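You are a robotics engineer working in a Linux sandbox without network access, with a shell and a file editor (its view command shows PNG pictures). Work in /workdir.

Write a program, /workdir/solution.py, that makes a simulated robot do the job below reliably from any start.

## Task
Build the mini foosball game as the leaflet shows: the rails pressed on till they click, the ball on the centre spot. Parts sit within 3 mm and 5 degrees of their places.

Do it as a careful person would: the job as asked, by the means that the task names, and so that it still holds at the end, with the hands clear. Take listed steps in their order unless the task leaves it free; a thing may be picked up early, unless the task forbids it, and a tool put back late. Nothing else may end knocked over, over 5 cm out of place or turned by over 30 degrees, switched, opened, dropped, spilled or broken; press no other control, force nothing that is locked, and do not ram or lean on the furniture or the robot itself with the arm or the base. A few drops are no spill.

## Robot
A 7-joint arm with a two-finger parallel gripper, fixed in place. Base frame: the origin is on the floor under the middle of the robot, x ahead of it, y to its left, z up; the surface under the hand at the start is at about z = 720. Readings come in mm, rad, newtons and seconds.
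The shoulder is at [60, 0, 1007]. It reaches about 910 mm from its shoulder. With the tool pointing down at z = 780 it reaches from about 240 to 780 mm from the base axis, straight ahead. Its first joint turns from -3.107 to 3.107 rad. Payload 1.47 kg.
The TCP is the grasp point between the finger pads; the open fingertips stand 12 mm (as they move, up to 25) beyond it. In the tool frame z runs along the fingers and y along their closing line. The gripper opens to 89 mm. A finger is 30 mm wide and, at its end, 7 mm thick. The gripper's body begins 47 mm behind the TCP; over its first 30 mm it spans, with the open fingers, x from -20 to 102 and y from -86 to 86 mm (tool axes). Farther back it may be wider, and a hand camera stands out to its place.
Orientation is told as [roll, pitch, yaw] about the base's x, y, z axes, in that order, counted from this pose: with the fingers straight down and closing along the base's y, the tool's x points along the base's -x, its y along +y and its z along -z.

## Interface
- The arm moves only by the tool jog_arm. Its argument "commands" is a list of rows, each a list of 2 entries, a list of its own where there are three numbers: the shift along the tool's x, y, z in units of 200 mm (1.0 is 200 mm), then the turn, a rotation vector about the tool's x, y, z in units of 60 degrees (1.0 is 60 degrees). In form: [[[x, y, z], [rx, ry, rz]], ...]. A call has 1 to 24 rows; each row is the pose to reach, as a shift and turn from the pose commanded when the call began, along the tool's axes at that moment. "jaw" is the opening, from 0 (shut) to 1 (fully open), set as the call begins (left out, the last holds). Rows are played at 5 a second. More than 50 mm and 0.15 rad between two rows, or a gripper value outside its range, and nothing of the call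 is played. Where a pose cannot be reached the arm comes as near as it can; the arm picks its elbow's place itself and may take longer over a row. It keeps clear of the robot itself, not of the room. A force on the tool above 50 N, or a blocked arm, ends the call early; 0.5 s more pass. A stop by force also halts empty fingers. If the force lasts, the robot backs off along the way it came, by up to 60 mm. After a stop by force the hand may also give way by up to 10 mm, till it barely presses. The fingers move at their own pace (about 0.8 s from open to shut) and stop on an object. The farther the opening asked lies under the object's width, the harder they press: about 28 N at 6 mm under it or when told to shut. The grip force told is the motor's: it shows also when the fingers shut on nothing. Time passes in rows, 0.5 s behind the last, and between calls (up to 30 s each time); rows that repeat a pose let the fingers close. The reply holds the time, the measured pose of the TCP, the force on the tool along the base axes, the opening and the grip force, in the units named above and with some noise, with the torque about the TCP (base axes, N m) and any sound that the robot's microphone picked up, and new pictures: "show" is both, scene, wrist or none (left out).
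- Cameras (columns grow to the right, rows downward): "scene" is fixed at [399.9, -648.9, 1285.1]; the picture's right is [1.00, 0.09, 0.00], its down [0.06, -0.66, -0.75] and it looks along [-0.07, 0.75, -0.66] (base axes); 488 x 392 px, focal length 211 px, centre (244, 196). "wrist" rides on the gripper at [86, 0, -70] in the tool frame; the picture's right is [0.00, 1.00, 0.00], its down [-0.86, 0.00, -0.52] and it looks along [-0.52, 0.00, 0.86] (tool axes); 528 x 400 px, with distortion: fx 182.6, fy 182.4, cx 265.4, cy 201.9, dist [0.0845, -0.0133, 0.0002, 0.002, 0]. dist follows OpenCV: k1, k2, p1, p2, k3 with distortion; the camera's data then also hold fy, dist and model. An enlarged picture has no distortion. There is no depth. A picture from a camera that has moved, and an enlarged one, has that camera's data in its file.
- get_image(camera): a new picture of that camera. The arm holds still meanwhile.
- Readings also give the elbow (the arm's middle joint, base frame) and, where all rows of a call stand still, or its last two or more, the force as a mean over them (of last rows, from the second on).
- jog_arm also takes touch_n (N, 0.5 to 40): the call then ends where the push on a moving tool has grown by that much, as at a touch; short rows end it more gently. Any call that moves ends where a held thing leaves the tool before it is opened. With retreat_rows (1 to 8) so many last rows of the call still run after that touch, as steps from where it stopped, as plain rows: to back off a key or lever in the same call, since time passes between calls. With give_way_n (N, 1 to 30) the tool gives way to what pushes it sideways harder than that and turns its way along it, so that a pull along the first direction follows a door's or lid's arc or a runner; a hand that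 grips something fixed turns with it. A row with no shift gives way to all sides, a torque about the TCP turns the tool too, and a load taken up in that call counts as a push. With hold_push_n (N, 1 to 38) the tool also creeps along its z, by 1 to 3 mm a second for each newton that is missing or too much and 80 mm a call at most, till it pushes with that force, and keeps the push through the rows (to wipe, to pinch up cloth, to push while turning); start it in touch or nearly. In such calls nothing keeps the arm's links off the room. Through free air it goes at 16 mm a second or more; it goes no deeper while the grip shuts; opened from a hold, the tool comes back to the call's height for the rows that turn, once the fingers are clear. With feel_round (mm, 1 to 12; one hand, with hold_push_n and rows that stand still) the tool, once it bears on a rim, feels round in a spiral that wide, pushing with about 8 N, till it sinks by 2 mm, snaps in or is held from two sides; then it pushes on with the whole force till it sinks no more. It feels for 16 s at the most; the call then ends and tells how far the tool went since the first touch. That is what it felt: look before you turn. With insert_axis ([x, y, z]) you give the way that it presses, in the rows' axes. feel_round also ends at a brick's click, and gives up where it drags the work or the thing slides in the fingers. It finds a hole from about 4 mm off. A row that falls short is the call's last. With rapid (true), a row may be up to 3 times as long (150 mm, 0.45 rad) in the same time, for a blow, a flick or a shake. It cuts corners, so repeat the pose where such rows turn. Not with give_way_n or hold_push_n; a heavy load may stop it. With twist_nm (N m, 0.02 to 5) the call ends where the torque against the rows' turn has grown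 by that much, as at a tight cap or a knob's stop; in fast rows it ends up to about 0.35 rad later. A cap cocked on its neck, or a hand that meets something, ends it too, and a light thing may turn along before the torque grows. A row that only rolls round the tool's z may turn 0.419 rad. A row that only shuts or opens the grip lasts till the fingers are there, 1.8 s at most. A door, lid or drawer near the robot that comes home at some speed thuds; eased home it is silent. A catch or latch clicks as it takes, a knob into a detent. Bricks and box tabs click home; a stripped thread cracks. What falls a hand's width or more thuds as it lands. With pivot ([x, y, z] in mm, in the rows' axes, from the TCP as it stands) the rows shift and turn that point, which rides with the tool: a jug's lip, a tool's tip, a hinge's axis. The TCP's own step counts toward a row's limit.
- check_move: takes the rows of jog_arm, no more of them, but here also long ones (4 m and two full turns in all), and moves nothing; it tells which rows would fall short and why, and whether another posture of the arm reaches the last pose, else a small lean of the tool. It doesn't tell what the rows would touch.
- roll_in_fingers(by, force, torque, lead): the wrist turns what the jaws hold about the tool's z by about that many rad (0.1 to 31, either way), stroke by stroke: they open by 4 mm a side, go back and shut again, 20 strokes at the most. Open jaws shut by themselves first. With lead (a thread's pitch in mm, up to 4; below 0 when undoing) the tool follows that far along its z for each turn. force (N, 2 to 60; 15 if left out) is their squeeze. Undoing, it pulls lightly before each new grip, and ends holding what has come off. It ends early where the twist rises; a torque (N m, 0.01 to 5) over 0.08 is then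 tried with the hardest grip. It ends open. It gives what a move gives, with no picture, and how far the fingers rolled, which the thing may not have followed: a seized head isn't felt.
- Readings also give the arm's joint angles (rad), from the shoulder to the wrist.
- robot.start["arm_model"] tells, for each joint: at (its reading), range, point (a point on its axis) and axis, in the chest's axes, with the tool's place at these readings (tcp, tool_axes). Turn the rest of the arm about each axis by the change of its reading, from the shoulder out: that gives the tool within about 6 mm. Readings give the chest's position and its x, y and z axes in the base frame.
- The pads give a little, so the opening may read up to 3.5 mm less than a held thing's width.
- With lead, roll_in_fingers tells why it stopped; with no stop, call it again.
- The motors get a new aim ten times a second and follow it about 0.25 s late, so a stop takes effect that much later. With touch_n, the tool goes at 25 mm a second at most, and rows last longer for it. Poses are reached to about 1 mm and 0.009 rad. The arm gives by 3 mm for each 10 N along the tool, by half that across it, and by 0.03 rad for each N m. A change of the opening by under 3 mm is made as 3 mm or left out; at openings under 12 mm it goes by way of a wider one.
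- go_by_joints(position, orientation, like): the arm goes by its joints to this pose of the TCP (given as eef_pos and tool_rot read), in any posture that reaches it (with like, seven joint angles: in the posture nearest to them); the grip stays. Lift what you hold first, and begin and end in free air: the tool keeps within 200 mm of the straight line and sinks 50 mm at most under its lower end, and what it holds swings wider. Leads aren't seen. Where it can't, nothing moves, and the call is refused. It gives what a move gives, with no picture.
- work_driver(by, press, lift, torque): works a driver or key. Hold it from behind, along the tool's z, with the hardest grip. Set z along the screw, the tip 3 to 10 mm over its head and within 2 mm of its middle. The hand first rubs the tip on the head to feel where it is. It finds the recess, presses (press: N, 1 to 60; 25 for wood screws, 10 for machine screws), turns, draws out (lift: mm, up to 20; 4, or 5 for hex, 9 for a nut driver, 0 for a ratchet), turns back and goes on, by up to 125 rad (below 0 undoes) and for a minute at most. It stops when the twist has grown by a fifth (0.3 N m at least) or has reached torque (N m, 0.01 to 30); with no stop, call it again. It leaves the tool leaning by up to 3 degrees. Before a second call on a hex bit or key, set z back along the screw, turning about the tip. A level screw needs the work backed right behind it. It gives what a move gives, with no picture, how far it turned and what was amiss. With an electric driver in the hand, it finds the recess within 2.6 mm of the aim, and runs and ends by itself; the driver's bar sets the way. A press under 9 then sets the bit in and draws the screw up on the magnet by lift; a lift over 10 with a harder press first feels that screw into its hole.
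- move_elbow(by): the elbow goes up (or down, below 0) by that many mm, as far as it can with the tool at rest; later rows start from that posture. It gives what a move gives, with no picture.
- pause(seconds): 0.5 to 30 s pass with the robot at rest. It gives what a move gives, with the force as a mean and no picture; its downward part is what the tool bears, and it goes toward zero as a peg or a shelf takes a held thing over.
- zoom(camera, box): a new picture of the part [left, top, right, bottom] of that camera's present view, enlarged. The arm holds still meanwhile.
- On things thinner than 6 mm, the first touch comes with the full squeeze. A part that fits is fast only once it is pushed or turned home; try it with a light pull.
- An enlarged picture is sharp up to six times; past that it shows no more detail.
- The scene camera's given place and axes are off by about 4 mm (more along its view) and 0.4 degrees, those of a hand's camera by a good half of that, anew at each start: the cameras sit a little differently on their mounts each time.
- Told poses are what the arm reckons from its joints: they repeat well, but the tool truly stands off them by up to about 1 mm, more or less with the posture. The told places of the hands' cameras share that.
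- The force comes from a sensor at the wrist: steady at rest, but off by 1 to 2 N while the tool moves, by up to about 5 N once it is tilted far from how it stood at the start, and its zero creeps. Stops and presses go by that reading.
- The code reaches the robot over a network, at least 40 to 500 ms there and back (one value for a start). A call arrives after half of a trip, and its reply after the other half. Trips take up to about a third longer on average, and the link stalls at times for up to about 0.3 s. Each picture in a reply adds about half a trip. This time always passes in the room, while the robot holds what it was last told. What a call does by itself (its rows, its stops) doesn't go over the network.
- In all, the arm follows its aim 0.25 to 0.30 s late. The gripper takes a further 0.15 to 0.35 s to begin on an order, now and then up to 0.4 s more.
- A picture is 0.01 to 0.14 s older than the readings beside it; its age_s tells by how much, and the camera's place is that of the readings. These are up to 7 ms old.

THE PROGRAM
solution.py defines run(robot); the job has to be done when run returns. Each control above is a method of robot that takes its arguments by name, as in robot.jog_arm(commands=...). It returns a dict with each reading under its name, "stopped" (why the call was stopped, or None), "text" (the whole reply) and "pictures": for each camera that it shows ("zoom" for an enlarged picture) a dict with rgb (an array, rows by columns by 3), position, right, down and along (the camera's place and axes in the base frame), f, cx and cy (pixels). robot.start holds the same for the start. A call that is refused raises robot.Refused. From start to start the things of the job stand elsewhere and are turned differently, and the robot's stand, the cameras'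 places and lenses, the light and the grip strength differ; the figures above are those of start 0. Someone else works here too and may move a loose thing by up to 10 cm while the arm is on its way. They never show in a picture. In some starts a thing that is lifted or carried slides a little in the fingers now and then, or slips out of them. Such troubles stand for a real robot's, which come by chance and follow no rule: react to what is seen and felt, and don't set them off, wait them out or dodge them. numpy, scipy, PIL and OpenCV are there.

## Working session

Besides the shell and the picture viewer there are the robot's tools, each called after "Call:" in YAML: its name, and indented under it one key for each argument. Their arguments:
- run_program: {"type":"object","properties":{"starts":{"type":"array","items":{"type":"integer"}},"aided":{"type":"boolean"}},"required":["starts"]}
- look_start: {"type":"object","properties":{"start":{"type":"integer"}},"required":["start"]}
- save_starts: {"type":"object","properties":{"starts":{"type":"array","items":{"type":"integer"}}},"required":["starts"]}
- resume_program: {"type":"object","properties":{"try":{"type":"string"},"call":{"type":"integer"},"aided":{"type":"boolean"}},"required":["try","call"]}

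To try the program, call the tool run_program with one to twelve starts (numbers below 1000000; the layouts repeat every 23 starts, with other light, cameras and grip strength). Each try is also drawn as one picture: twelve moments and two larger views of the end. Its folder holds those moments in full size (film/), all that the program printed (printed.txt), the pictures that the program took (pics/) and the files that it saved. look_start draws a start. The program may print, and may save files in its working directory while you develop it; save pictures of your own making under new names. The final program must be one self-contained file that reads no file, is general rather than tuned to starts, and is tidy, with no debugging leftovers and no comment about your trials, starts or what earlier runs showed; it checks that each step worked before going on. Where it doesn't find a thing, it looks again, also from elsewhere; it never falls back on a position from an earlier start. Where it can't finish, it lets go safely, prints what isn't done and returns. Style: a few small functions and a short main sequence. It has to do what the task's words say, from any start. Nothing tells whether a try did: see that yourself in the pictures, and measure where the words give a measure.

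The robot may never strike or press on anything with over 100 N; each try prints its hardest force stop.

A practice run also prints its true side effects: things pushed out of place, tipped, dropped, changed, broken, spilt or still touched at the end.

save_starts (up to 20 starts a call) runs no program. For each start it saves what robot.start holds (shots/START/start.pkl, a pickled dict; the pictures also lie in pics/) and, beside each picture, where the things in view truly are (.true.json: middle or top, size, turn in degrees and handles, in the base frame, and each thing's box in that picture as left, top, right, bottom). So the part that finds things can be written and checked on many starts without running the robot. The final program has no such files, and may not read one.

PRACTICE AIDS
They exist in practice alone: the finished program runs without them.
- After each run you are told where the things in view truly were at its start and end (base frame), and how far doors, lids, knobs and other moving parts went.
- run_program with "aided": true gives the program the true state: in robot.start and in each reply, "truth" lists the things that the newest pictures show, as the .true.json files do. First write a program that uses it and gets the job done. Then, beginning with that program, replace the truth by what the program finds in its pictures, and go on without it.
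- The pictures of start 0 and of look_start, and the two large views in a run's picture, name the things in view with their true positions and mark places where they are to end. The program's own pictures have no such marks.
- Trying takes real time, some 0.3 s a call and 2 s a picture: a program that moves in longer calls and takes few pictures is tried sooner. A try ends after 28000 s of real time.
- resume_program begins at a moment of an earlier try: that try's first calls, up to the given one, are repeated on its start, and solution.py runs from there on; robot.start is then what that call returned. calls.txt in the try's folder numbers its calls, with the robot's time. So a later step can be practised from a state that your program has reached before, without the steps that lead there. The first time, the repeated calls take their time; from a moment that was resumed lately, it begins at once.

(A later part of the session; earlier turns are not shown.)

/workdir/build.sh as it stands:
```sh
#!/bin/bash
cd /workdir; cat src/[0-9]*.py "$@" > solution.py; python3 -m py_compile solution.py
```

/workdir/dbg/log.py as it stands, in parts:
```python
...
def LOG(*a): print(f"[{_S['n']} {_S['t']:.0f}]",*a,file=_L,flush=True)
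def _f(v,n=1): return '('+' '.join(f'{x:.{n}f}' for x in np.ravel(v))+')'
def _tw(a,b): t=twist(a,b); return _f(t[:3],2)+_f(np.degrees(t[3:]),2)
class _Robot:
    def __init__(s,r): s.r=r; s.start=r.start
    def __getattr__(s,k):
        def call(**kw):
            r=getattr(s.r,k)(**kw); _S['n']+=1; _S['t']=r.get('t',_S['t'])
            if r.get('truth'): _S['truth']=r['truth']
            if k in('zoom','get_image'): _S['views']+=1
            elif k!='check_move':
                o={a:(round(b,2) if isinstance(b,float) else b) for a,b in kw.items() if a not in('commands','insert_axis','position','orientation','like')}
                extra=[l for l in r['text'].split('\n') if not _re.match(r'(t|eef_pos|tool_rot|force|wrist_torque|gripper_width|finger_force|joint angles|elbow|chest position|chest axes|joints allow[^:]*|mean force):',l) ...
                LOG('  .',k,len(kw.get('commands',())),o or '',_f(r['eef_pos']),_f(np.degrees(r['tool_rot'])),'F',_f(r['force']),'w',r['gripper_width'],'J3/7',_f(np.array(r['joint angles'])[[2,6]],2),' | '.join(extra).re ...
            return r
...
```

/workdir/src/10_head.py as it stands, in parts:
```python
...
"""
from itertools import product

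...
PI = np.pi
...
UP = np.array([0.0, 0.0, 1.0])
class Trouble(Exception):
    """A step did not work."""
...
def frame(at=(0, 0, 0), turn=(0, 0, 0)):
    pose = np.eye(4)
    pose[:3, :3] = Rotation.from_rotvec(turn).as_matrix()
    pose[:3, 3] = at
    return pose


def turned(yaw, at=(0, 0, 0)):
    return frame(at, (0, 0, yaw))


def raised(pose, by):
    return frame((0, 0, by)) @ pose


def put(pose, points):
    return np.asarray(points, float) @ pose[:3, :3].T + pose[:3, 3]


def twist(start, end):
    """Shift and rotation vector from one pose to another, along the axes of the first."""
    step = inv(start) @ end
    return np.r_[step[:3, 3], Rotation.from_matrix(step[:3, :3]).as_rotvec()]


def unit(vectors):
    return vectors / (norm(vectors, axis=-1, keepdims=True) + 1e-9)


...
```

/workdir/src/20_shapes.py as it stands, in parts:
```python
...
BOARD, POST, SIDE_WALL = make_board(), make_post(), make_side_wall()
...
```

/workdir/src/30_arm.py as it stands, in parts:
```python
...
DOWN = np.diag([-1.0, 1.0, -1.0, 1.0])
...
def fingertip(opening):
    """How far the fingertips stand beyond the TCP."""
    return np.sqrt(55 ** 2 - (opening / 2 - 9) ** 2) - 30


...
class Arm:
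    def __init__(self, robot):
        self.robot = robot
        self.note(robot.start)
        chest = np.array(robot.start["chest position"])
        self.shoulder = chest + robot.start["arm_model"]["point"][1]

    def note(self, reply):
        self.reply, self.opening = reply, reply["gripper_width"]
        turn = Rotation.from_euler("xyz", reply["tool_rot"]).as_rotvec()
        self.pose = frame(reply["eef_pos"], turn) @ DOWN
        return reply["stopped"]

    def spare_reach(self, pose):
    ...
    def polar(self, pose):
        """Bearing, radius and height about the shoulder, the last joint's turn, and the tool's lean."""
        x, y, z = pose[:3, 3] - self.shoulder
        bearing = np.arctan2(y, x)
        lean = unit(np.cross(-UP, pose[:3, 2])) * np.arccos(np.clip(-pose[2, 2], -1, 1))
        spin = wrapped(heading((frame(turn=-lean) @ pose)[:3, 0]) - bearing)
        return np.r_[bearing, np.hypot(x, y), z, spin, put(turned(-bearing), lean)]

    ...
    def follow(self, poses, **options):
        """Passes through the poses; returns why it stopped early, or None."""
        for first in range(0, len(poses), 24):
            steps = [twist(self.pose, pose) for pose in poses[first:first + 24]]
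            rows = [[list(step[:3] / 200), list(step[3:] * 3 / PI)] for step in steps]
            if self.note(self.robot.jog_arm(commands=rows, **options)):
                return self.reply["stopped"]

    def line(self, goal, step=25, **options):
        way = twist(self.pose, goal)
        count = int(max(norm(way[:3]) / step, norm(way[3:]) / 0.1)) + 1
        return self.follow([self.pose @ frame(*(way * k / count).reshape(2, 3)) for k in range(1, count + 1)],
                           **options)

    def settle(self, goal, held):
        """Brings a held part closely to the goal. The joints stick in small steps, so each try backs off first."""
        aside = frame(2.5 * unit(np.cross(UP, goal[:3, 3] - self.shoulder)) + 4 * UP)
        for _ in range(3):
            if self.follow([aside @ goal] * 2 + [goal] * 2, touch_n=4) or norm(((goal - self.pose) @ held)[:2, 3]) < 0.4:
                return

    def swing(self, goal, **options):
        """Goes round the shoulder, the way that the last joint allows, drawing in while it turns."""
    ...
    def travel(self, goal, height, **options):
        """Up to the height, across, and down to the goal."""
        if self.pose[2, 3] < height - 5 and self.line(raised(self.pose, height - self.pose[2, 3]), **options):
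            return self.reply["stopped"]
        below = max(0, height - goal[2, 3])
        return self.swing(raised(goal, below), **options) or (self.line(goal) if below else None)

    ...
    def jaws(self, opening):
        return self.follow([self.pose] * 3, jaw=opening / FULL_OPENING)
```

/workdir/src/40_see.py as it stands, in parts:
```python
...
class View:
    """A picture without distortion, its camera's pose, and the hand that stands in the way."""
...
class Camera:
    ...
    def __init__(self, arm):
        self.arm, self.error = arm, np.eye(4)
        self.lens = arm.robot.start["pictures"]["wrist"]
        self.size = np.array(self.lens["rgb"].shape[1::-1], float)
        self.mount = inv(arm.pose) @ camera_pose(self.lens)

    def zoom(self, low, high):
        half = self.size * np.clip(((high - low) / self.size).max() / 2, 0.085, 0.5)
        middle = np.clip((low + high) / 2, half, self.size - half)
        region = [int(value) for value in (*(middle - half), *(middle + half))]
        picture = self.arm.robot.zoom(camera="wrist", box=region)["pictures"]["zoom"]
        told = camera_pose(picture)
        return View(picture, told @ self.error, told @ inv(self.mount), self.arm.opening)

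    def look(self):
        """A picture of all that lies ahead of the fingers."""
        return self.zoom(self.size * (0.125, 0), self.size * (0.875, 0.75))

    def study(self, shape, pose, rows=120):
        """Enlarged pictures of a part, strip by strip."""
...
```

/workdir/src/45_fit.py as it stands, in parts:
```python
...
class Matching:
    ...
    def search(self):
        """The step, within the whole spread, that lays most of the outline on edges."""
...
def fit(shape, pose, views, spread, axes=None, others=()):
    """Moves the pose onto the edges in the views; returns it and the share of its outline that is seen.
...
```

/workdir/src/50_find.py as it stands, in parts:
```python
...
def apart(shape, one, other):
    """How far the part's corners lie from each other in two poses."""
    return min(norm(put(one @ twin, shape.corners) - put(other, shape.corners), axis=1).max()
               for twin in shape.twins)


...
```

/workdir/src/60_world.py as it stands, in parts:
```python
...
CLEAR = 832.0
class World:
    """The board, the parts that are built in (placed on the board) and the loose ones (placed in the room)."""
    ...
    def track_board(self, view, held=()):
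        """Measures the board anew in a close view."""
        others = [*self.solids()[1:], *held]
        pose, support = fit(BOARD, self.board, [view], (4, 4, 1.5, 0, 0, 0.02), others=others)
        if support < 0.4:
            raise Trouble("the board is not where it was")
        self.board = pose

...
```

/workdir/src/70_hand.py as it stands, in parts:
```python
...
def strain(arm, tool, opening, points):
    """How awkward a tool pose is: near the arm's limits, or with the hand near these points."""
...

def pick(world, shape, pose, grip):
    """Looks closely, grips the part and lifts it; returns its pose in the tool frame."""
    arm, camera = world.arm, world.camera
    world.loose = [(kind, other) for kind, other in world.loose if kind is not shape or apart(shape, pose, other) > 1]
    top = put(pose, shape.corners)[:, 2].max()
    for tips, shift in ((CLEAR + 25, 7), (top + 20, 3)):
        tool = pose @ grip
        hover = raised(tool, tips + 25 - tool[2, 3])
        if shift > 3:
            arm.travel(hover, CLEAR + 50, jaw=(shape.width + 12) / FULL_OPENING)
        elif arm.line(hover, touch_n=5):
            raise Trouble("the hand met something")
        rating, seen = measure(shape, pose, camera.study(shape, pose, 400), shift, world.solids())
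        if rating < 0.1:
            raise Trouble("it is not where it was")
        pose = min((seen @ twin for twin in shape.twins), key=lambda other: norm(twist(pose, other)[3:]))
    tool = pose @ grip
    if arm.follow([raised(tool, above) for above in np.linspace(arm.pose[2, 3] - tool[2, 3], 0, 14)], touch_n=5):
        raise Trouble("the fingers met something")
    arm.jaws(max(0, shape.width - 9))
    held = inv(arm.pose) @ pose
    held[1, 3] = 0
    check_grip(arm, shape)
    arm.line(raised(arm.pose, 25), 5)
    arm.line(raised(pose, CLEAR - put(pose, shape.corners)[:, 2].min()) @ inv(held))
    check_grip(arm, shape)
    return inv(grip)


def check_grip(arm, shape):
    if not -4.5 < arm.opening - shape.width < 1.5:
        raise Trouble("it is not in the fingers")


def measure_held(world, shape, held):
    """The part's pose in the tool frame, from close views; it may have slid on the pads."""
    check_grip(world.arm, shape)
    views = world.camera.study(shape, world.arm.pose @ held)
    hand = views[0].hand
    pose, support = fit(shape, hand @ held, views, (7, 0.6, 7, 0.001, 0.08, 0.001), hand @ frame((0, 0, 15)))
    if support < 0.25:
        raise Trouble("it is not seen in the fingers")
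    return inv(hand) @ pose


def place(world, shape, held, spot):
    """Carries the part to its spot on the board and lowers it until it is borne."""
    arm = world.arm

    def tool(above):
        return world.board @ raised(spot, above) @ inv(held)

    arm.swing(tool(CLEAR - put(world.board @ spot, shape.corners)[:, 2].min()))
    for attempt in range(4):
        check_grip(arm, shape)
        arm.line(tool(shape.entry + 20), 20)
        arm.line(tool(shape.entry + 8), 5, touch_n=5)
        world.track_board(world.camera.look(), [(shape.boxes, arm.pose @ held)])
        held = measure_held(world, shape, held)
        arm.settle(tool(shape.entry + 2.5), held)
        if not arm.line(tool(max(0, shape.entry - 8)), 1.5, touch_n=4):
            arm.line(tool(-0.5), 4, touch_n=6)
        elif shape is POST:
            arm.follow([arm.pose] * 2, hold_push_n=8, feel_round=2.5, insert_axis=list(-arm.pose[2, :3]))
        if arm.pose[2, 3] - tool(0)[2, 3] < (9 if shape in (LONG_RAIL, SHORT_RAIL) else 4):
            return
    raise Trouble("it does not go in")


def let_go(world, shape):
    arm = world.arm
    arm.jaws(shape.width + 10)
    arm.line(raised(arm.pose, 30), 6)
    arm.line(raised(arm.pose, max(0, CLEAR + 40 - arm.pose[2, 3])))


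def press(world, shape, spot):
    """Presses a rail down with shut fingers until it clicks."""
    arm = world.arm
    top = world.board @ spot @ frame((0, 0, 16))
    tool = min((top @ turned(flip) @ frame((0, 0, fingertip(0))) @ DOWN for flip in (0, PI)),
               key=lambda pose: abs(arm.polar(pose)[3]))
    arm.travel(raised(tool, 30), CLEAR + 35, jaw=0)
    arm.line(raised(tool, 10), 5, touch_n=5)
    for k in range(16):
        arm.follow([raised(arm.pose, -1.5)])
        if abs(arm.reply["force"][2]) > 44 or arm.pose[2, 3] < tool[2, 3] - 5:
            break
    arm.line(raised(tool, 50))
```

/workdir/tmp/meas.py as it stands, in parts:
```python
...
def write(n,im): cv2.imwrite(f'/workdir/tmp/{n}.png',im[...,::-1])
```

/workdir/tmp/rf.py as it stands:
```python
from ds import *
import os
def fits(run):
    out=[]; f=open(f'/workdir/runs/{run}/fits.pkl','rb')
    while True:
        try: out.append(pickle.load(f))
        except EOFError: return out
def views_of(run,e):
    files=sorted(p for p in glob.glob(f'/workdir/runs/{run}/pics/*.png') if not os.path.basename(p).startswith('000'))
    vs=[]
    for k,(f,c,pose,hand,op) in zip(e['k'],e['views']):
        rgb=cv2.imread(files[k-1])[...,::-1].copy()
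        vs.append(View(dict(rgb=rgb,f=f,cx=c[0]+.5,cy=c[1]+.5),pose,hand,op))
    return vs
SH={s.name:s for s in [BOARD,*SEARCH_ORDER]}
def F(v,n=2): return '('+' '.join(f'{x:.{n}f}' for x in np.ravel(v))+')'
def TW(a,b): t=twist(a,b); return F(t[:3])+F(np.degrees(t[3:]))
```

```bash
cd /workdir && grep -v '  \. ' runs/015_start30/log.txt | awk -F'[][ ]' '$2<248' | grep -v 'measure\|done' | cut -c1-130 | sed -n '10,90p'
```

```text
[18 41]   fit board 1 (-0.37 -2.51 0.00)(0.00 0.00 0.04) 0.7
[18 41]   fit board 1 (-0.42 -0.03 -1.65)(-0.22 0.01 -0.00) 0.84
[18 41] CAL (0.31 1.95 -0.80)(-0.01 -0.30 -0.12) (399.4 400.4 744.1)
[48 94] SURVEY missing []
[48 94] PLAN corner post 0.0 (267.5 226.9 720.0) grip (0.0 0.0 76.9) lean 0 spin 1.75
[51 131]   fit corner post 1 (0.25 -0.15 0.00)(0.00 0.00 0.06) 0.8
[53 134]   fit corner post 1 (0.24 0.01 0.00)(0.00 0.00 -0.09) 0.78
[61 149]   fit board 1 (0.32 0.04 0.08)(0.00 0.00 -0.05) 0.8
[63 149]   fit corner post 2 (-3.58 0.63 5.36)(-0.01 4.48 0.00) 0.37
[69 173]   fit board 1 (2.57 -3.31 0.16)(0.00 0.00 1.24) 0.76
[71 173]   fit corner post 2 (2.75 -0.06 10.69)(-0.01 -0.85 -0.01) 0.69
[79 189] PLAN corner post 0.0 (108.4 382.0 720.0) grip (0.0 0.0 76.9) lean 0 spin 1.28
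[82 193]   fit corner post 1 (0.12 -0.08 0.00)(0.00 0.00 -0.18) 0.76
[84 196]   fit corner post 1 (0.31 -0.43 0.00)(0.00 0.00 -0.02) 0.78
[92 212]   fit board 1 (-0.17 -0.45 -0.68)(0.00 0.00 0.03) 0.82
[94 212]   fit corner post 2 (-0.15 0.64 3.30)(-0.01 -0.46 0.00) 0.75
[101 226] PLAN corner post 0.0 (398.2 68.9 720.0) grip (0.0 0.0 76.9) lean 0 spin -1.4
[105 238]   fit corner post 1 (0.42 0.09 0.00)(0.00 0.00 -0.65) 0.79
[107 241]   fit corner post 1 (0.11 0.12 0.00)(0.00 0.00 0.01) 0.78
[116 264]   fit board 1 (0.21 0.28 0.77)(0.00 0.00 0.10) 0.89
[118 264]   fit corner post 2 (0.86 0.67 2.39)(-0.00 0.30 0.00) 0.77
[126 295] PLAN corner post 0.0 (150.3 348.1 720.0) grip (0.0 0.0 76.9) lean 0 spin -0.28
[129 301]   fit corner post 1 (0.66 -0.18 0.00)(0.00 0.00 -0.36) 0.77
[131 304]   fit corner post 1 (0.21 0.13 0.00)(0.00 0.00 0.10) 0.76
[140 322]   fit board 1 (-0.19 -0.33 -0.44)(0.00 0.00 -0.20) 0.91
[142 322]   fit corner post 2 (-2.03 0.56 0.19)(-0.04 -0.59 0.01) 0.73
[148 338] PLAN side wall 0.0 (522.6 213.2 724.0) grip (10.0 0.0 58.7) lean 0 spin 0.33
[151 345]   fit side wall 1 (-0.41 0.00 0.00)(0.00 0.00 0.05) 0.81
[153 348]   fit side wall 1 (-0.09 0.21 0.00)(0.00 0.00 -0.01) 0.79
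[161 365]   fit board 1 (-0.08 0.06 0.29)(0.00 0.00 0.01) 0.88
[164 365]   fit side wall 3 (-2.08 0.61 0.31)(-0.00 0.03 0.05) 0.78
[170 379] PLAN side wall 0.0 (553.0 181.6 724.0) grip (10.0 0.0 58.7) lean 0 spin 0.41
[173 386]   fit side wall 1 (-0.23 0.26 0.00)(0.00 0.00 0.06) 0.79
[175 389]   fit side wall 1 (-0.03 -0.23 0.00)(0.00 0.00 0.01) 0.78
[183 406]   fit board 1 (-0.22 0.11 -0.12)(0.00 0.00 -0.02) 0.89
[186 406]   fit side wall 3 (-2.07 0.64 0.20)(0.00 -0.28 0.03) 0.73
[192 420] PLAN red goal wall 0.0 (344.2 221.9 720.0) grip (0.0 0.0 62.7) lean 0 spin -1.49
[195 425]   fit red goal wall 1 (-0.30 -0.13 0.00)(0.00 0.00 0.02) 0.86
[197 429]   fit red goal wall 1 (-0.15 -0.13 0.00)(0.00 0.00 0.07) 0.81
[205 446]   fit board 1 (0.34 0.05 -0.42)(0.00 0.00 0.05) 0.91
[208 446]   fit red goal wall 3 (0.08 0.61 -0.14)(-0.01 -0.18 0.03) 0.89
[213 453]   fit board 1 (-0.02 -0.22 0.09)(0.00 0.00 -0.03) 0.92
[216 453]   fit red goal wall 3 (-0.03 0.02 0.05)(-0.01 0.05 0.01) 0.9
[224 470] PLAN blue goal wall 0.0 (197.9 352.9 720.0) grip (0.0 0.0 62.7) lean 0 spin 1.17
[227 476]   fit blue goal wall 1 (0.31 -0.11 0.00)(0.00 0.00 -0.03) 0.86
[229 480]   fit blue goal wall 1 (-0.01 0.04 0.00)(0.00 0.00 -0.01) 0.85
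[237 496]   fit board 1 (-0.38 0.06 -0.13)(0.00 0.00 -0.02) 0.91
[240 496]   fit blue goal wall 3 (-1.00 0.62 -0.44)(-0.00 0.06 0.02) 0.88
  File "solution.py", line 975, in run
    try: _run(_Robot(robot))
         ~~~~^^^^^^^^^^^^^^^
  File "solution.py", line 922, in run
    build(world, shape, spot)
    ~~~~~^^^^^^^^^^^^^^^^^^^^
  File "solution.py", line 901, in build
    held = pick(world, shape, pose, grip)
  File "solution.py", line 947, in w
    try: r=f(*a,**k)
           ~^^^^^^^^
  File "solution.py", line 810, in pick
    arm.travel(hover, CLEAR + 50, jaw=(shape.width + 12) / FULL_OPENING)
    ~~~~~~~~~~^^^^^^^^^^^^^^^^^^^^^^^^^^^^^^^^^^^^^^^^^^^^^^^^^^^^^^^^^^
  File "solution.py", line 366, in travel
    return self.swing(raised(goal, below), **options) or (self.line(goal) if below else None)
           ~~~~~~~~~~^^^^^^^^^^^^^^^^^^^^^^^^^^^^^^^^
  File "solution.py", line 358, in swing
    return self.follow([self.from_polar(*(start + share * way - inward * np.sin(PI * share)))
           ~~~~~~~~~~~^^^^^^^^^^^^^^^^^^^^^^^^^^^^^^^^^^^^^^^^^^^^^^^^^^^^^^^^^^^^^^^^^^^^^^^
                        for share in (*shares, 1)], **options)
                        ^^^^^^^^^^^^^^^^^^^^^^^^^^^^^^^^^^^^^^
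  File "solution.py", line 330, in follow
    if self.note(self.robot.jog_arm(commands=rows, **options)):
                 ~~~~~~~~~~~~~~~~~~^^^^^^^^^^^^^^^^^^^^^^^^^^
  File "solution.py", line 935, in call
    r=getattr(s.r,k)(**kw); _S['n']+=1; _S['t']=r.get('t',_S['t'])
           ~~~~~~~~~~~~^^
```

```bash
cd /workdir && cat dbg/z.py dbg/noise.py; sed -n 170,190p runs/015_start30/calls.txt | cut -c1-120;  awk -F'[][ ]' '$2>=171 && $2<=190' runs/015_start30/log.txt | sed 's/J3.7 ([^)]*)//; s/jog_arm//' | cut -c1-160
```

```text
def run(robot):
    import pickle
    arm=Arm(robot); out=[]
    for b in ((205,0,325,90),(205,160,325,250),(205,260,325,350),(150,150,380,324)):
        out.append(robot.zoom(camera='wrist',box=list(b))['pictures']['zoom'])
    pickle.dump((out,arm.pose),open('z.pkl','wb'))


def run(robot):
    arm=Arm(robot); arm.straighten(); L=open('log.txt','w')
    arm.swing(arm.from_polar(arm.polar(arm.pose)[0],500,-80,1.0))
    base=arm.pose
    def do(tag,steps,**o):
        p0=arm.pose
        r=robot.jog_arm(commands=[[list(np.array(s[:3])/200),list(np.array((list(s)+[0]*3)[3:6])*3/PI)] for s in steps],**o); arm.note(r)
        t=twist(base,arm.pose); print(tag,np.round(t[:3],2),np.round(np.degrees(t[3:]),2),file=L)
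    for k in range(3): do('zero',[(0,0,0)])
    for k in range(8): do('x+.1',[(.1,0,0)])
    for k in range(8): do('x-.3',[(-.3,0,0)])
    for k in range(6): do('x+.6',[(.6,0,0)])
    for k in range(5): do('y+1',[(0,1,0)])
    for k in range(5): do('z+2',[(0,0,2)])
    for k in range(5): do('z-2 x5',[(0,0,-2)]*5)
    for k in range(4): do('z+2 touch',[(0,0,1),(0,0,2)],touch_n=4)
    for k in range(3): do('zero',[(0,0,0)]*4)
    for k in range(4): do('there and back',[(0,0,5),(0,0,0)])
    for k in range(4): do('give',[(0,0,-1),(0,0,-2)],give_way_n=5)
    for k in range(4): do('hold',[(0,0,0),(0,0,0)],hold_push_n=1)
170 378.7 s jog_arm
171 380.6 s jog_arm
172 385.6 s jog_arm
173 385.7 s zoom
174 388.8 s jog_arm
175 389.0 s zoom
176 392.8 s jog_arm
177 394.7 s jog_arm
178 396.6 s jog_arm
179 398.2 s jog_arm
180 403.7 s jog_arm
181 404.7 s jog_arm
182 406.0 s jog_arm
183 406.1 s zoom
184 406.5 s zoom
185 406.8 s zoom
186 407.0 s zoom
187 408.7 s jog_arm
188 411.0 s jog_arm
189 415.0 s jog_arm
190 417.1 s jog_arm
[171 381]   .  1 {'jaw': 0.2} (353.2 321.9 881.9) (-0.2 0.0 140.1) F (0.5 -0.1 0.2) w 18.8  
[172 386]   .  21 {'jaw': 0.2} (560.7 188.6 882.1) (0.0 -0.2 -136.0) F (0.4 -0.1 0.3) w 18.8  
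[173 386]   fit side wall 1 (-0.23 0.26 0.00)(0.00 0.00 0.06) 0.79
[173 386]  measure side wall 0.19 (552.7 181.7 724.0)
[174 389]   .  3 {'touch_n': 5} (559.4 188.6 828.4) (0.0 -0.2 -136.0) F (0.4 -0.3 0.3) w 18.8  
[175 389]   fit side wall 1 (-0.03 -0.23 0.00)(0.00 0.00 0.01) 0.78
[175 389]  measure side wall 0.11 (552.8 181.5 724.0)
[176 393]   .  14 {'touch_n': 5} (560.3 188.6 783.4) (-0.1 0.3 -136.0) F (0.7 -0.2 0.5) w 18.8  
[177 395]   .  3 {'jaw': 0.0} (560.1 188.6 783.3) (-0.1 0.3 -136.0) F (0.7 -0.2 0.4) w 6.1  
[178 397]   .  6  (560.5 188.2 808.5) (-0.1 0.3 -136.0) F (0.6 -0.3 -0.4) w 6.1  
[179 398]   .  4  (560.3 189.1 891.1) (-0.1 0.2 -136.0) F (0.5 -0.2 -0.4) w 6.1  
[179 398] PICK side wall done
[180 404]   .  24  (462.0 457.2 889.7) (0.2 0.1 140.1) F (0.5 -0.4 -0.3) w 6.1  
[181 405]   .  1  (462.6 455.3 890.7) (-0.3 0.0 140.1) F (0.5 -0.3 -0.2) w 6.1  
[182 406]   .  3 {'touch_n': 5} (462.9 456.2 878.6) (0.1 0.1 140.1) F (0.5 -0.4 -0.2) w 6.1  
[183 406]   fit board 1 (-0.22 0.11 -0.12)(0.00 0.00 -0.02) 0.89
[186 406]   fit side wall 3 (-2.07 0.64 0.20)(0.00 -0.28 0.03) 0.73
[187 409]   .  4 {'touch_n': 4} (464.8 455.4 874.0) (0.1 0.1 140.1) F (0.5 -0.4 -0.2) w 6.1  
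[188 411]   .  8 {'touch_n': 4} (464.2 455.8 863.2) (0.1 0.1 140.1) F (0.8 -0.2 -0.1) w 6.1  
[189 415]   .  16 {'touch_n': 6} (463.8 455.0 803.3) (0.4 0.4 140.1) F (-1.6 -3.0 2.2) w 6.1  
[189 415] PLACE side wall done
[190 417]   .  3 {'jaw': 0.18} (463.8 455.0 803.3) (0.4 0.4 140.1) F (0.5 -0.4 0.5) w 15.9  
```

```bash
cd /workdir && cat > dbg/z.py <<'E'


def _run(robot):
    w=World(robot); arm,cam=w.arm,w.camera
    cam.error=frame((0.31,1.95,-0.80),np.radians((-0.01,-0.30,-0.12)))
    P=turned(np.radians(44),(552.8,181.5,724)); P=P if (inv(arm.pose)@P)[0,3]*1<99 else P
    def m(tag,P):
        vs=cam.study(SIDE_WALL,P); h=vs[0].hand
        Q,s=fit(SIDE_WALL,P,vs,(5,2,5,0.01,0.03,0.01),h@frame((0,0,15)))
        LOG('M',tag,'world',_f(Q[:3,3],2),'pitch',_f(np.degrees(np.arcsin(Q[2,0])),2),'inhand',_f((inv(h)@Q)[:3,3],2),'hand-told',_tw(arm.pose,h),round(s,2)); return inv(h)@Q
    m('hover',P)
    for k in range(3):
        arm.line(raised(arm.pose,-15),4); H=m('down',P)
    arm.jaws(0); H=m('shut',arm.pose@H)
    arm.line(raised(arm.pose,25),5); H=m('up25',arm.pose@H)
    arm.line(raised(arm.pose,85)); H=m('up110',arm.pose@H)
    arm.swing(frame((462,457,890),(0,0,np.radians(140)))@DOWN); H=m('swung',arm.pose@H)
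E
./build.sh dbg/log.py dbg/z.py
```

```text
(no output)
```

Call:
resume_program:
  try: "015_start30"
  call: 174

```text
start 30: the program ran to its end; ended at 389 s after 0 calls; force stops 0; side effects: none; picture: runs/016_start30/film.png
truly, at the start (base frame, mm): game board middle [399.0, 399.0, 732.0], turned -41.0 degrees; corner post middle [150.0, 347.0, 762.0], turned -31.0 degrees; corner post middle [108.0, 381.0, 762.0], turned -24.0 degrees; corner post middle [267.0, 226.0, 762.0], turned -32.0 degrees; corner post middle [398.0, 68.0, 762.0], turned 111.0 degrees; side wall middle [522.0, 212.0, 754.0], turned 44.0 degrees; red goal wall middle [351.0, 228.0, 750.0], turned -47.0 degrees; side wall middle [552.0, 181.0, 754.0], turned 44.0 degrees; blue goal wall middle [205.0, 359.0, 750.0], turned -44.0 degrees; red two-player rod middle [142.0, 535.0, 758.0], turned -45.0 degrees; blue three-player rod middle [134.0, 604.0, 758.0], turned 135.0 degrees; red three-player rod middle [65.0, 611.0, 758.0], turned -45.0 degrees; blue two-player rod middle [210.0, 527.0, 758.0], turned 135.0 degrees; small ball middle [-24.0, 629.0, 734.0], turned -72.0 degrees; long rail middle [578.0, 122.0, 728.0], turned 45.0 degrees; short rail middle [596.0, -18.0, 728.0], turned 57.0 degrees
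truly, at the end (base frame, mm): game board middle [398.0, 395.0, 732.0], turned -40.0 degrees; corner post middle [567.0, 368.0, 770.0], turned 50.0 degrees; corner post middle [341.0, 556.0, 770.0], turned -40.0 degrees; corner post middle [230.0, 423.0, 770.0], turned -40.0 degrees; corner post middle [456.0, 234.0, 770.0], turned -40.0 degrees; side wall middle [344.0, 328.0, 774.0], turned -40.0 degrees; red goal wall middle [351.0, 228.0, 750.0], turned -47.0 degrees; side wall middle [552.0, 181.0, 754.0], turned 44.0 degrees; blue goal wall middle [205.0, 359.0, 750.0], turned -44.0 degrees; red two-player rod middle [142.0, 535.0, 758.0], turned -45.0 degrees; blue three-player rod middle [134.0, 604.0, 758.0], turned 135.0 degrees; red three-player rod middle [65.0, 611.0, 758.0], turned -45.0 degrees; blue two-player rod middle [210.0, 527.0, 758.0], turned 135.0 degrees; small ball middle [-24.0, 629.0, 734.0], turned -72.0 degrees; long rail middle [578.0, 122.0, 728.0], turned 45.0 degrees; short rail middle [596.0, -18.0, 728.0], turned 57.0 degrees
KeyError: 'wrist'
```

```bash
cd /workdir && python3 - <<'E'
p='dbg/log.py'; s=open(p).read()
s=s.replace("    def __init__(s,r): s.r=r; s.start=r.start\n","    def __init__(s,r):\n        s.r=r; s.start=r.start\n        if 'wrist' not in s.start['pictures']: s.start['pictures']['wrist']=s.get_image(camera='wrist')['pictures']['wrist']\n")
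open(p,'w').write(s)
E
./build.sh dbg/log.py dbg/z.py
```

```text
(no output)
```

Call:
resume_program:
  try: "015_start30"
  call: 174

```text
start 30: the program ran to its end; ended at 411 s after 32 calls; force stops 0; side effects: minifoos side1 is still touched; picture: runs/017_start30/film.png
truly, at the start (base frame, mm): game board middle [399.0, 399.0, 732.0], turned -41.0 degrees; corner post middle [150.0, 347.0, 762.0], turned -31.0 degrees; corner post middle [108.0, 381.0, 762.0], turned -24.0 degrees; corner post middle [267.0, 226.0, 762.0], turned -32.0 degrees; corner post middle [398.0, 68.0, 762.0], turned 111.0 degrees; side wall middle [522.0, 212.0, 754.0], turned 44.0 degrees; red goal wall middle [351.0, 228.0, 750.0], turned -47.0 degrees; side wall middle [552.0, 181.0, 754.0], turned 44.0 degrees; blue goal wall middle [205.0, 359.0, 750.0], turned -44.0 degrees; red two-player rod middle [142.0, 535.0, 758.0], turned -45.0 degrees; blue three-player rod middle [134.0, 604.0, 758.0], turned 135.0 degrees; red three-player rod middle [65.0, 611.0, 758.0], turned -45.0 degrees; blue two-player rod middle [210.0, 527.0, 758.0], turned 135.0 degrees; small ball middle [-24.0, 629.0, 734.0], turned -72.0 degrees; long rail middle [578.0, 122.0, 728.0], turned 45.0 degrees; short rail middle [596.0, -18.0, 728.0], turned 57.0 degrees
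truly, at the end (base frame, mm): game board middle [398.0, 395.0, 732.0], turned -40.0 degrees; corner post middle [567.0, 368.0, 770.0], turned 50.0 degrees; corner post middle [341.0, 556.0, 770.0], turned -40.0 degrees; corner post middle [230.0, 423.0, 770.0], turned -40.0 degrees; corner post middle [456.0, 234.0, 770.0], turned -40.0 degrees; side wall middle [344.0, 328.0, 774.0], turned -40.0 degrees; red goal wall middle [351.0, 228.0, 750.0], turned -47.0 degrees; side wall middle [454.0, 464.0, 859.0], turned -40.0 degrees; blue goal wall middle [205.0, 359.0, 750.0], turned -44.0 degrees; red two-player rod middle [142.0, 535.0, 758.0], turned -45.0 degrees; blue three-player rod middle [134.0, 604.0, 758.0], turned 135.0 degrees; red three-player rod middle [65.0, 611.0, 758.0], turned -45.0 degrees; blue two-player rod middle [210.0, 527.0, 758.0], turned 135.0 degrees; small ball middle [-24.0, 629.0, 734.0], turned -72.0 degrees; long rail middle [632.0, 115.0, 728.0], turned 43.0 degrees; leaflet middle [571.0, 629.0, 853.0], turned -36.0 degrees
```

```bash
cd /workdir && grep -v '  fit' runs/017_start30/log.txt | cut -c1-200
```

```text
[4 0] M hover world (552.94 181.79 724.43) pitch (0.08) inhand (-9.08 0.56 104.39) hand-told (-0.06 -0.08 -0.09)(0.00 0.01 0.00) 0.77
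[5 391]   . jog_arm 4  (559.4 188.5 813.6) (0.0 -0.2 -136.0) F (0.5 -0.5 0.5) w 18.8 J3/7 (-0.34 -0.54) 
[8 391] M down world (552.93 182.02 724.46) pitch (0.15) inhand (-9.18 0.18 89.02) hand-told (0.25 0.01 0.14)(0.01 0.03 0.03) 0.74
[9 394]   . jog_arm 4  (559.6 188.8 798.5) (0.0 -0.2 -136.0) F (0.4 -0.4 0.4) w 18.8 J3/7 (-0.33 -0.55) 
[12 394] M down world (552.96 181.73 724.57) pitch (0.15) inhand (-9.45 0.54 74.17) hand-told (-0.01 -0.04 -0.21)(0.01 -0.01 0.02) 0.73
[13 396]   . jog_arm 4  (559.7 188.9 783.5) (0.0 -0.2 -136.0) F (0.4 -0.3 0.4) w 18.8 J3/7 (-0.31 -0.56) 
[16 396] M down world (552.98 181.58 724.44) pitch (0.19) inhand (-9.63 0.52 59.07) hand-told (-0.13 0.10 0.02)(0.02 0.01 0.01) 0.72
[17 399]   . jog_arm 3 {'jaw': 0.0} (559.9 189.2 783.9) (0.0 -0.2 -136.0) F (0.5 -0.3 0.4) w 6.1 J3/7 (-0.31 -0.56) 
[20 399] M shut world (552.52 182.14 724.51) pitch (0.20) inhand (-9.80 -0.20 59.33) hand-told (-0.29 0.17 0.08)(0.00 0.05 0.03) 0.73
[21 402]   . jog_arm 6  (559.6 188.6 809.2) (0.0 -0.2 -136.0) F (0.5 -0.3 -0.5) w 6.1 J3/7 (-0.33 -0.54) 
[24 402] M up25 world (552.48 181.95 749.24) pitch (0.18) inhand (-9.79 -0.32 59.52) hand-told (0.19 0.15 0.46)(-0.01 0.04 -0.00) 0.66
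[25 404]   . jog_arm 4  (559.2 188.4 894.6) (0.1 0.0 -136.0) F (0.6 -0.3 -0.4) w 6.1 J3/7 (-0.35 -0.49) 
[28 404] M up110 world (552.33 181.79 834.60) pitch (0.42) inhand (-9.74 -0.17 59.84) hand-told (0.15 0.08 0.15)(0.04 0.06 0.07) 0.63
[29 411]   . jog_arm 24  (462.1 456.9 888.9) (-0.1 -0.1 140.1) F (0.7 -0.4 -0.3) w 6.1 J3/7 (-0.25 1.46) 
[32 411] M swung world (454.39 465.02 829.73) pitch (0.21) inhand (-9.99 -0.28 59.51) hand-told (-1.02 -0.83 -0.31)(0.04 -0.00 0.07) 0.66
[32 411] END cpu 1 views 25
```

```bash
cd /workdir/tmp && cat > t8.py <<'E'
from rf import *
for run,ns in (('015_start30',(175,186,164)),('017_start30',(4,32))):
  for e in fits(run):
    if e['n'] in ns:
        for f,c,pose,hand,op in e['views']: print(run,e['n'],F(hand[:3,3]),'cam in hand',F((inv(hand)@pose)[:3,3]),'part in hand',F((inv(hand)@e['got'][0])[:3,3]),F((inv(hand)@e['pose'])[:3,3]))
E
python3 t8.py; cat ../runs/015_start30/pics/000_wrist.json; echo; cat ../runs/017_start30/pics/*wrist.json | head -3
```

```text
015_start30 164 (352.76 323.53 879.31) cam in hand (83.64 0.98 -71.99) part in hand (-12.05 0.60 58.99) (-10.00 -0.00 58.67)
015_start30 164 (352.77 323.54 879.41) cam in hand (83.64 0.98 -71.99) part in hand (-12.05 0.62 59.09) (-10.00 0.02 58.77)
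015_start30 164 (352.87 323.54 879.41) cam in hand (83.64 0.98 -71.99) part in hand (-12.13 0.68 59.09) (-10.07 0.08 58.77)
015_start30 175 (559.97 190.62 828.85) cam in hand (83.64 0.98 -71.99) part in hand (-11.31 1.75 104.87) (-11.28 1.52 104.87)
015_start30 186 (464.47 457.15 878.96) cam in hand (83.64 0.98 -71.99) part in hand (-12.29 0.64 58.82) (-10.00 0.00 58.67)
015_start30 186 (464.48 457.16 879.06) cam in hand (83.64 0.98 -71.99) part in hand (-12.29 0.65 58.92) (-10.00 0.01 58.77)
015_start30 186 (464.58 457.17 879.07) cam in hand (83.64 0.98 -71.99) part in hand (-12.36 0.73 58.92) (-10.07 0.09 58.77)
017_start30 4 (559.30 188.71 828.79) cam in hand (85.37 0.04 -72.25) part in hand (-9.08 0.56 104.39) (-9.39 0.67 104.82)
017_start30 4 (559.41 188.72 828.87) cam in hand (85.37 0.04 -72.25) part in hand (-9.18 0.49 104.47) (-9.49 0.61 104.90)
017_start30 4 (559.41 188.72 828.97) cam in hand (85.37 0.04 -72.25) part in hand (-9.18 0.49 104.57) (-9.49 0.61 105.00)
017_start30 32 (461.86 458.19 889.22) cam in hand (85.37 0.04 -72.25) part in hand (-9.99 -0.28 59.51) (-8.72 0.72 60.15)
017_start30 32 (461.85 458.09 889.31) cam in hand (85.37 0.04 -72.25) part in hand (-10.05 -0.36 59.61) (-8.79 0.64 60.25)
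017_start30 32 (461.85 458.08 889.31) cam in hand (85.37 0.04 -72.25) part in hand (-10.06 -0.37 59.61) (-8.79 0.63 60.25)
{"position": [160.5, 446.4, 1052.9], "right": [-0.0009, 1.0, 0.0008], "down": [0.8556, 0.0003, 0.5177], "along": [0.5177, 0.0012, -0.8556], "f": 182.6, "cx": 265.4, "cy": 201.9, "fy": 182.4, "dist": [0.0845, -0.0133, 0.0002, 0.002, 0], "model": "radial", "age_s": 0.034}
{"position": [621.7, 249.2, 899.0], "right": [0.6948, -0.7192, -0.0006], "down": [-0.6144, -0.5939, 0.5194], "along": [-0.374, -0.3606, -0.8545], "f": 182.6, "cx": 265.4, "cy": 201.9, "fy": 182.4, "dist": [0.0845, -0.0133, 0.0002, 0.002, 0], "model": "radial", "age_s": 0.033}
```

```bash
cd /workdir
python3 - <<'E'
def sub(p,a,b):
    s=open(p).read(); assert a in s,(p,a); open(p,'w').write(s.replace(a,b))
sub('src/40_see.py','''        self.lens = arm.robot.start["pictures"]["wrist"]
''','''        arm.follow([arm.pose] * 4, show="wrist")
        self.lens = arm.reply["pictures"]["wrist"]
''')
sub('src/40_see.py','''        return View(picture, told @ self.error, told @ inv(self.mount), self.arm.opening)''',
'''        self.arm.pose = told @ inv(self.mount)
        return View(picture, told @ self.error, self.arm.pose, self.arm.opening)''')
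sub('src/30_arm.py','''        self.robot = robot
''','''        self.robot, self.clicks = robot, 0
''')
sub('src/30_arm.py','''        self.pose = frame(reply["eef_pos"], turn) @ DOWN
''','''        self.pose = frame(reply["eef_pos"], turn) @ DOWN
        self.clicks += bool(re.search("heard:.*(snap|click)", reply["text"]))
''')
sub('src/10_head.py','from itertools','import re\nfrom itertools')
sub('src/30_arm.py','''        aside = frame(2.5 * unit(np.cross(UP, goal[:3, 3] - self.shoulder)) + 4 * UP)
        for _ in range(3):
            if self.follow([aside @ goal] * 2 + [goal] * 2, touch_n=4) or norm(((goal - self.pose) @ held)[:2, 3]) < 0.4:
                return
''','''        axes = turned(self.polar(goal)[0], (goal @ held)[:3, 3])
        aside = axes @ frame((2, 3, 6), (0.012, 0.012, -0.012)) @ inv(axes) @ goal
        for _ in range(4):
            stopped = self.follow([aside] * 2 + [goal] * 3, touch_n=4)
            miss = twist(goal @ held, self.pose @ held)
            if stopped or (norm(miss[:2]) < 0.35 and norm(miss[3:]) < 0.005):
                return
''')
s=open('src/70_hand.py').read()
a=s.index('def measure_held'); b=s.index('def let_go'); c=s.index('def press')
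s=s[:a]+'''def measure_held(world, shape, held):
    """The part's pose in the tool frame, from close views; it may have slid on the pads."""
    arm = world.arm
    for _ in range(3):
        check_grip(arm, shape)
        views = world.camera.study(shape, arm.pose @ held)
        fits = [fit(shape, arm.pose @ raised(held, sunk) , views, (slide, 0.5, slide, 0.001, turn, 0.001),
                    arm.pose @ frame((0, 0, 15))) for sunk, slide, turn in SLIDES]
        pose, support = max(fits, key=lambda result: result[1])
        before, held = held, inv(arm.pose) @ pose
        if support > 0.3 and apart(shape, before, held) < 4:
            return held
    raise Trouble("it is not seen in the fingers")


def place(world, shape, held, spot):
    """Carries the part to its spot on the board and lowers it until it is borne."""
    arm = world.arm

    def tool(above, along=0):
        return world.board @ spot @ frame((along, 0, above)) @ inv(held)

    arm.swing(tool(CLEAR - put(world.board @ spot, shape.corners)[:, 2].min()))
    for along in (0, 0, 0.7, -0.7, 0, 1.3, -1.3):
        check_grip(arm, shape)
        arm.line(tool(shape.entry + 20), 20)
        held = measure_held(world, shape, held)
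        arm.line(tool(shape.entry + 8), 5, touch_n=5)
        world.track_board(world.camera.look(), [(shape.boxes, arm.pose @ held)])
        held = measure_held(world, shape, held)
        arm.settle(tool(shape.entry + 2.5, along), held)
        if not arm.line(tool(max(0, shape.entry - 8), along), 1.5, touch_n=4):
            arm.line(tool(-0.5), 4, touch_n=6)
        elif shape is POST and arm.pose[2, 3] < tool(shape.entry + 1.5)[2, 3]:
            arm.follow([arm.pose] * 2, hold_push_n=8, feel_round=2, insert_axis=list(-arm.pose[2, :3]))
        if arm.pose[2, 3] - tool(0)[2, 3] < 4:
            return
    raise Trouble("it does not go in")


'''+s[b:c]+'''def press(world, shape, spot):
    """Presses a rail down with shut fingers, harder and harder, until it clicks."""
    arm, clicks = world.arm, world.arm.clicks
    for along in (0, 50, -50):
        top = world.board @ spot @ frame((along, 0, 16 + fingertip(0)))
        tool = min((top @ turned(flip) @ DOWN for flip in (0, PI)), key=lambda pose: strain(arm, pose, 0, NOTHING))
        arm.travel(raised(tool, 25), CLEAR + 30, jaw=0)
        arm.line(raised(tool, -5), 3, touch_n=4)
        while arm.clicks == clicks and not arm.reply["stopped"] is True and arm.reply["force"][2] < 44:
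            give = np.multiply(arm.reply["force"], (0.15, 0.15, 0))
            if arm.follow([frame(give - 2.5 * UP) @ arm.pose]) or abs(arm.pose[2, 3] - tool[2, 3]) > 5:
                break
        arm.line(raised(tool, 60), 10)
        if arm.clicks > clicks:
            return
    raise Trouble("it does not click")
'''
s=s.replace(' and not arm.reply["stopped"] is True','').replace('raised(held, sunk) ,','raised(held, sunk),')
s=s.replace('''def pick(world''','''SLIDES = ((0, 3, 0.03), (3, 8, 0.1), (14, 10, 0.1))
NOTHING = np.zeros((0, 3))


def pick(world''')
s=s.replace('''        if rating < 0.1:''','''        if rating < 0.06:''')
open('src/70_hand.py','w').write(s)
sub('dbg/log.py',"        if 'wrist' not in s.start['pictures']: s.start['pictures']['wrist']=s.get_image(camera='wrist')['pictures']['wrist']\n","")
sub('dbg/log.py',"            if k in('zoom','get_image'): _S['views']+=1\n            elif k!='check_move':","            if r.get('pictures'): _S['views']+=1\n            if k not in('zoom','get_image','check_move'):")
E
./build.sh dbg/log.py
```

```text
(no output)
```

Call:
run_program:
  starts: [30,26,28]

```text
start 30: the program ran to its end; ended at 558 s after 316 calls; force stops 0; side effects: none; picture: runs/018_start30/film.png
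truly, at the start (base frame, mm): game board middle [399.0, 399.0, 732.0], turned -41.0 degrees; corner post middle [150.0, 347.0, 762.0], turned -31.0 degrees; corner post middle [108.0, 381.0, 762.0], turned -24.0 degrees; corner post middle [267.0, 226.0, 762.0], turned -32.0 degrees; corner post middle [398.0, 68.0, 762.0], turned 111.0 degrees; side wall middle [522.0, 212.0, 754.0], turned 44.0 degrees; red goal wall middle [351.0, 228.0, 750.0], turned -47.0 degrees; side wall middle [552.0, 181.0, 754.0], turned 44.0 degrees; blue goal wall middle [205.0, 359.0, 750.0], turned -44.0 degrees; red two-player rod middle [142.0, 535.0, 758.0], turned -45.0 degrees; blue three-player rod middle [134.0, 604.0, 758.0], turned 135.0 degrees; red three-player rod middle [65.0, 611.0, 758.0], turned -45.0 degrees; blue two-player rod middle [210.0, 527.0, 758.0], turned 135.0 degrees; small ball middle [-24.0, 629.0, 734.0], turned -72.0 degrees; long rail middle [578.0, 122.0, 728.0], turned 45.0 degrees; short rail middle [596.0, -18.0, 728.0], turned 57.0 degrees
truly, at the end (base frame, mm): game board middle [399.0, 400.0, 732.0], turned -41.0 degrees; corner post middle [567.0, 369.0, 770.0], turned 49.0 degrees; corner post middle [345.0, 562.0, 770.0], turned -40.0 degrees; corner post middle [231.0, 430.0, 770.0], turned -41.0 degrees; corner post middle [453.0, 237.0, 770.0], turned 139.0 degrees; side wall middle [358.0, 377.0, 747.0], turned -45.0 degrees; red goal wall middle [351.0, 228.0, 750.0], turned -47.0 degrees; side wall middle [343.0, 334.0, 774.0], turned -41.0 degrees; blue goal wall middle [205.0, 359.0, 750.0], turned -44.0 degrees; red two-player rod middle [142.0, 535.0, 758.0], turned -45.0 degrees; blue three-player rod middle [134.0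, 604.0, 758.0], turned 135.0 degrees; red three-player rod middle [65.0, 611.0, 758.0], turned -45.0 degrees; blue two-player rod middle [210.0, 527.0, 758.0], turned 135.0 degrees; small ball middle [-24.0, 629.0, 734.0], turned -72.0 degrees; long rail middle [578.0, 122.0, 728.0], turned 45.0 degrees; short rail middle [596.0, -18.0, 728.0], turned 57.0 degrees
<run_path>.Trouble: it was not found

start 26: the program ran to its end; ended at 661 s after 397 calls; force stops 0; side effects: none; picture: runs/018_start26/film.png
truly, at the start (base frame, mm): game board middle [521.0, 94.0, 732.0], turned -88.0 degrees; corner post middle [283.0, 276.0, 762.0], turned 151.0 degrees; corner post middle [319.0, 226.0, 762.0], turned 119.0 degrees; corner post middle [304.0, 41.0, 762.0], turned -153.0 degrees; corner post middle [311.0, -35.0, 762.0], turned 127.0 degrees; side wall middle [506.0, -124.0, 754.0], turned 3.0 degrees; red goal wall middle [377.0, 13.0, 750.0], turned -87.0 degrees; side wall middle [509.0, -168.0, 754.0], turned 3.0 degrees; blue goal wall middle [374.0, 200.0, 750.0], turned -86.0 degrees; red two-player rod middle [474.0, 379.0, 758.0], turned -90.0 degrees; blue three-player rod middle [517.0, 433.0, 758.0], turned 90.0 degrees; red three-player rod middle [473.0, 487.0, 758.0], turned -90.0 degrees; blue two-player rod middle [517.0, 325.0, 758.0], turned 90.0 degrees; small ball middle [357.0, 561.0, 734.0], turned -107.0 degrees; long rail middle [415.0, -219.0, 728.0], turned 1.0 degrees; short rail middle [378.0, -300.0, 728.0], turned 179.0 degrees
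truly, at the end (base frame, mm): game board middle [521.0, 94.0, 732.0], turned -88.0 degrees; corner post middle [439.0, -56.0, 770.0], turned 92.0 degrees; corner post middle [613.0, -50.0, 770.0], turned 92.0 degrees; corner post middle [429.0, 239.0, 770.0], turned -178.0 degrees; corner post middle [604.0, 244.0, 770.0], turned 92.0 degrees; side wall middle [434.0, 91.0, 774.0], turned -88.0 degrees; red goal wall middle [517.0, 252.0, 774.0], turned 2.0 degrees; side wall middle [608.0, 96.0, 774.0], turned -88.0 degrees; blue goal wall middle [526.0, -64.0, 774.0], turned -178.0 degrees; red two-player rod middle [500.0, 199.0, 776.0], turned -88.0 degrees; blue three-player rod middle [517.0, 433.0, 758.0], turned 90.0 degrees; red three-player rod middle [473.0, 487.0, 758.0], turned -90.0 degrees; blue two-player rod middle [517.0, 325.0, 758.0], turned 90.0 degrees; small ball middle [357.0, 561.0, 734.0], turned -107.0 degrees; long rail middle [415.0, -219.0, 728.0], turned 1.0 degrees; short rail middle [378.0, -300.0, 728.0], turned 179.0 degrees
<run_path>.Trouble: gave up

start 28: the program ran to its end; ended at 854 s after 467 calls; force stops 0; side effects: none; picture: runs/018_start28/film.png
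truly, at the start (base frame, mm): game board middle [367.0, 496.0, 732.0], turned -44.0 degrees; corner post middle [121.0, 371.0, 762.0], turned 117.0 degrees; corner post middle [226.0, 272.0, 762.0], turned 112.0 degrees; corner post middle [142.0, 326.0, 762.0], turned 168.0 degrees; corner post middle [320.0, 182.0, 762.0], turned 77.0 degrees; side wall middle [470.0, 299.0, 754.0], turned 42.0 degrees; red goal wall middle [295.0, 314.0, 750.0], turned -62.0 degrees; side wall middle [499.0, 266.0, 754.0], turned 42.0 degrees; blue goal wall middle [141.0, 447.0, 750.0], turned -56.0 degrees; red two-player rod middle [114.0, 692.0, 758.0], turned -44.0 degrees; blue three-player rod middle [105.0, 761.0, 758.0], turned 136.0 degrees; red three-player rod middle [36.0, 767.0, 758.0], turned -44.0 degrees; blue two-player rod middle [183.0, 686.0, 758.0], turned 136.0 degrees; small ball middle [-48.0, 560.0, 734.0], turned -64.0 degrees; long rail middle [543.0, 227.0, 728.0], turned 45.0 degrees; short rail middle [521.0, 81.0, 728.0], turned 43.0 degrees
truly, at the end (base frame, mm): game board middle [367.0, 496.0, 732.0], turned -44.0 degrees; corner post middle [532.0, 456.0, 770.0], turned 45.0 degrees; corner post middle [201.0, 537.0, 770.0], turned -44.0 degrees; corner post middle [410.0, 331.0, 770.0], turned -134.0 degrees; corner post middle [322.0, 662.0, 770.0], turned -134.0 degrees; side wall middle [305.0, 435.0, 774.0], turned -45.0 degrees; red goal wall middle [254.0, 607.0, 774.0], turned 46.0 degrees; side wall middle [427.0, 559.0, 774.0], turned -44.0 degrees; blue goal wall middle [479.0, 387.0, 774.0], turned -134.0 degrees; red two-player rod middle [275.0, 555.0, 776.0], turned -44.0 degrees; blue three-player rod middle [356.0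, 537.0, 776.0], turned 136.0 degrees; red three-player rod middle [375.0, 456.0, 776.0], turned -44.0 degrees; blue two-player rod middle [456.0, 439.0, 776.0], turned 135.0 degrees; small ball middle [-48.0, 560.0, 734.0], turned -64.0 degrees; long rail middle [426.0, 560.0, 812.0], turned -44.0 degrees; short rail middle [521.0, 81.0, 728.0], turned 43.0 degrees
<run_path>.Trouble: it does not click
```

```bash
cd /workdir; cat > lg.sh <<'E'
#!/bin/bash
# lg.sh run from to : the log's calls in that range
awk -F'[][ ]' -v a=$2 -v b=$3 '$2>=a && $2<=b' /workdir/runs/$1/log.txt | sed 's/ J3.7 ([^)]*)//; s/jog_arm //; s/  */ /g' | cut -c1-${4:-190}
E
cat > sm.sh <<'E'
#!/bin/bash
# sm.sh runs... : troubles, sounds and ends
for r in "$@"; do echo "== $r"; grep -E 'TROUBLE|heard|SURVEY|END|Error|Refused|left the tool' /workdir/runs/$r/log.txt | sed -E 's/\. jog_arm.* (heard|stopped)/\1/; s/  */ /g' | cut -c1-140; done
E
chmod +x *.sh; ./sm.sh 018_start30 018_start26 018_start28
```

```text
== 018_start30
[49 95] SURVEY missing []
[211 396] TROUBLE in place it is not seen in the fingers
[316 558] SURVEY missing ['side wall']
[316 558] END cpu 93 views 131
== 018_start26
[49 92] SURVEY missing []
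[281 484] TROUBLE in place it is not seen in the fingers
[315 535] TROUBLE in place it is not seen in the fingers
[349 586] TROUBLE in place it is not seen in the fingers
[383 637] TROUBLE in place it is not seen in the fingers
[397 661] END cpu 74 views 150
== 018_start28
[49 95] SURVEY missing []
[424 777] heard: snap
[467 854] END cpu 70 views 146
```

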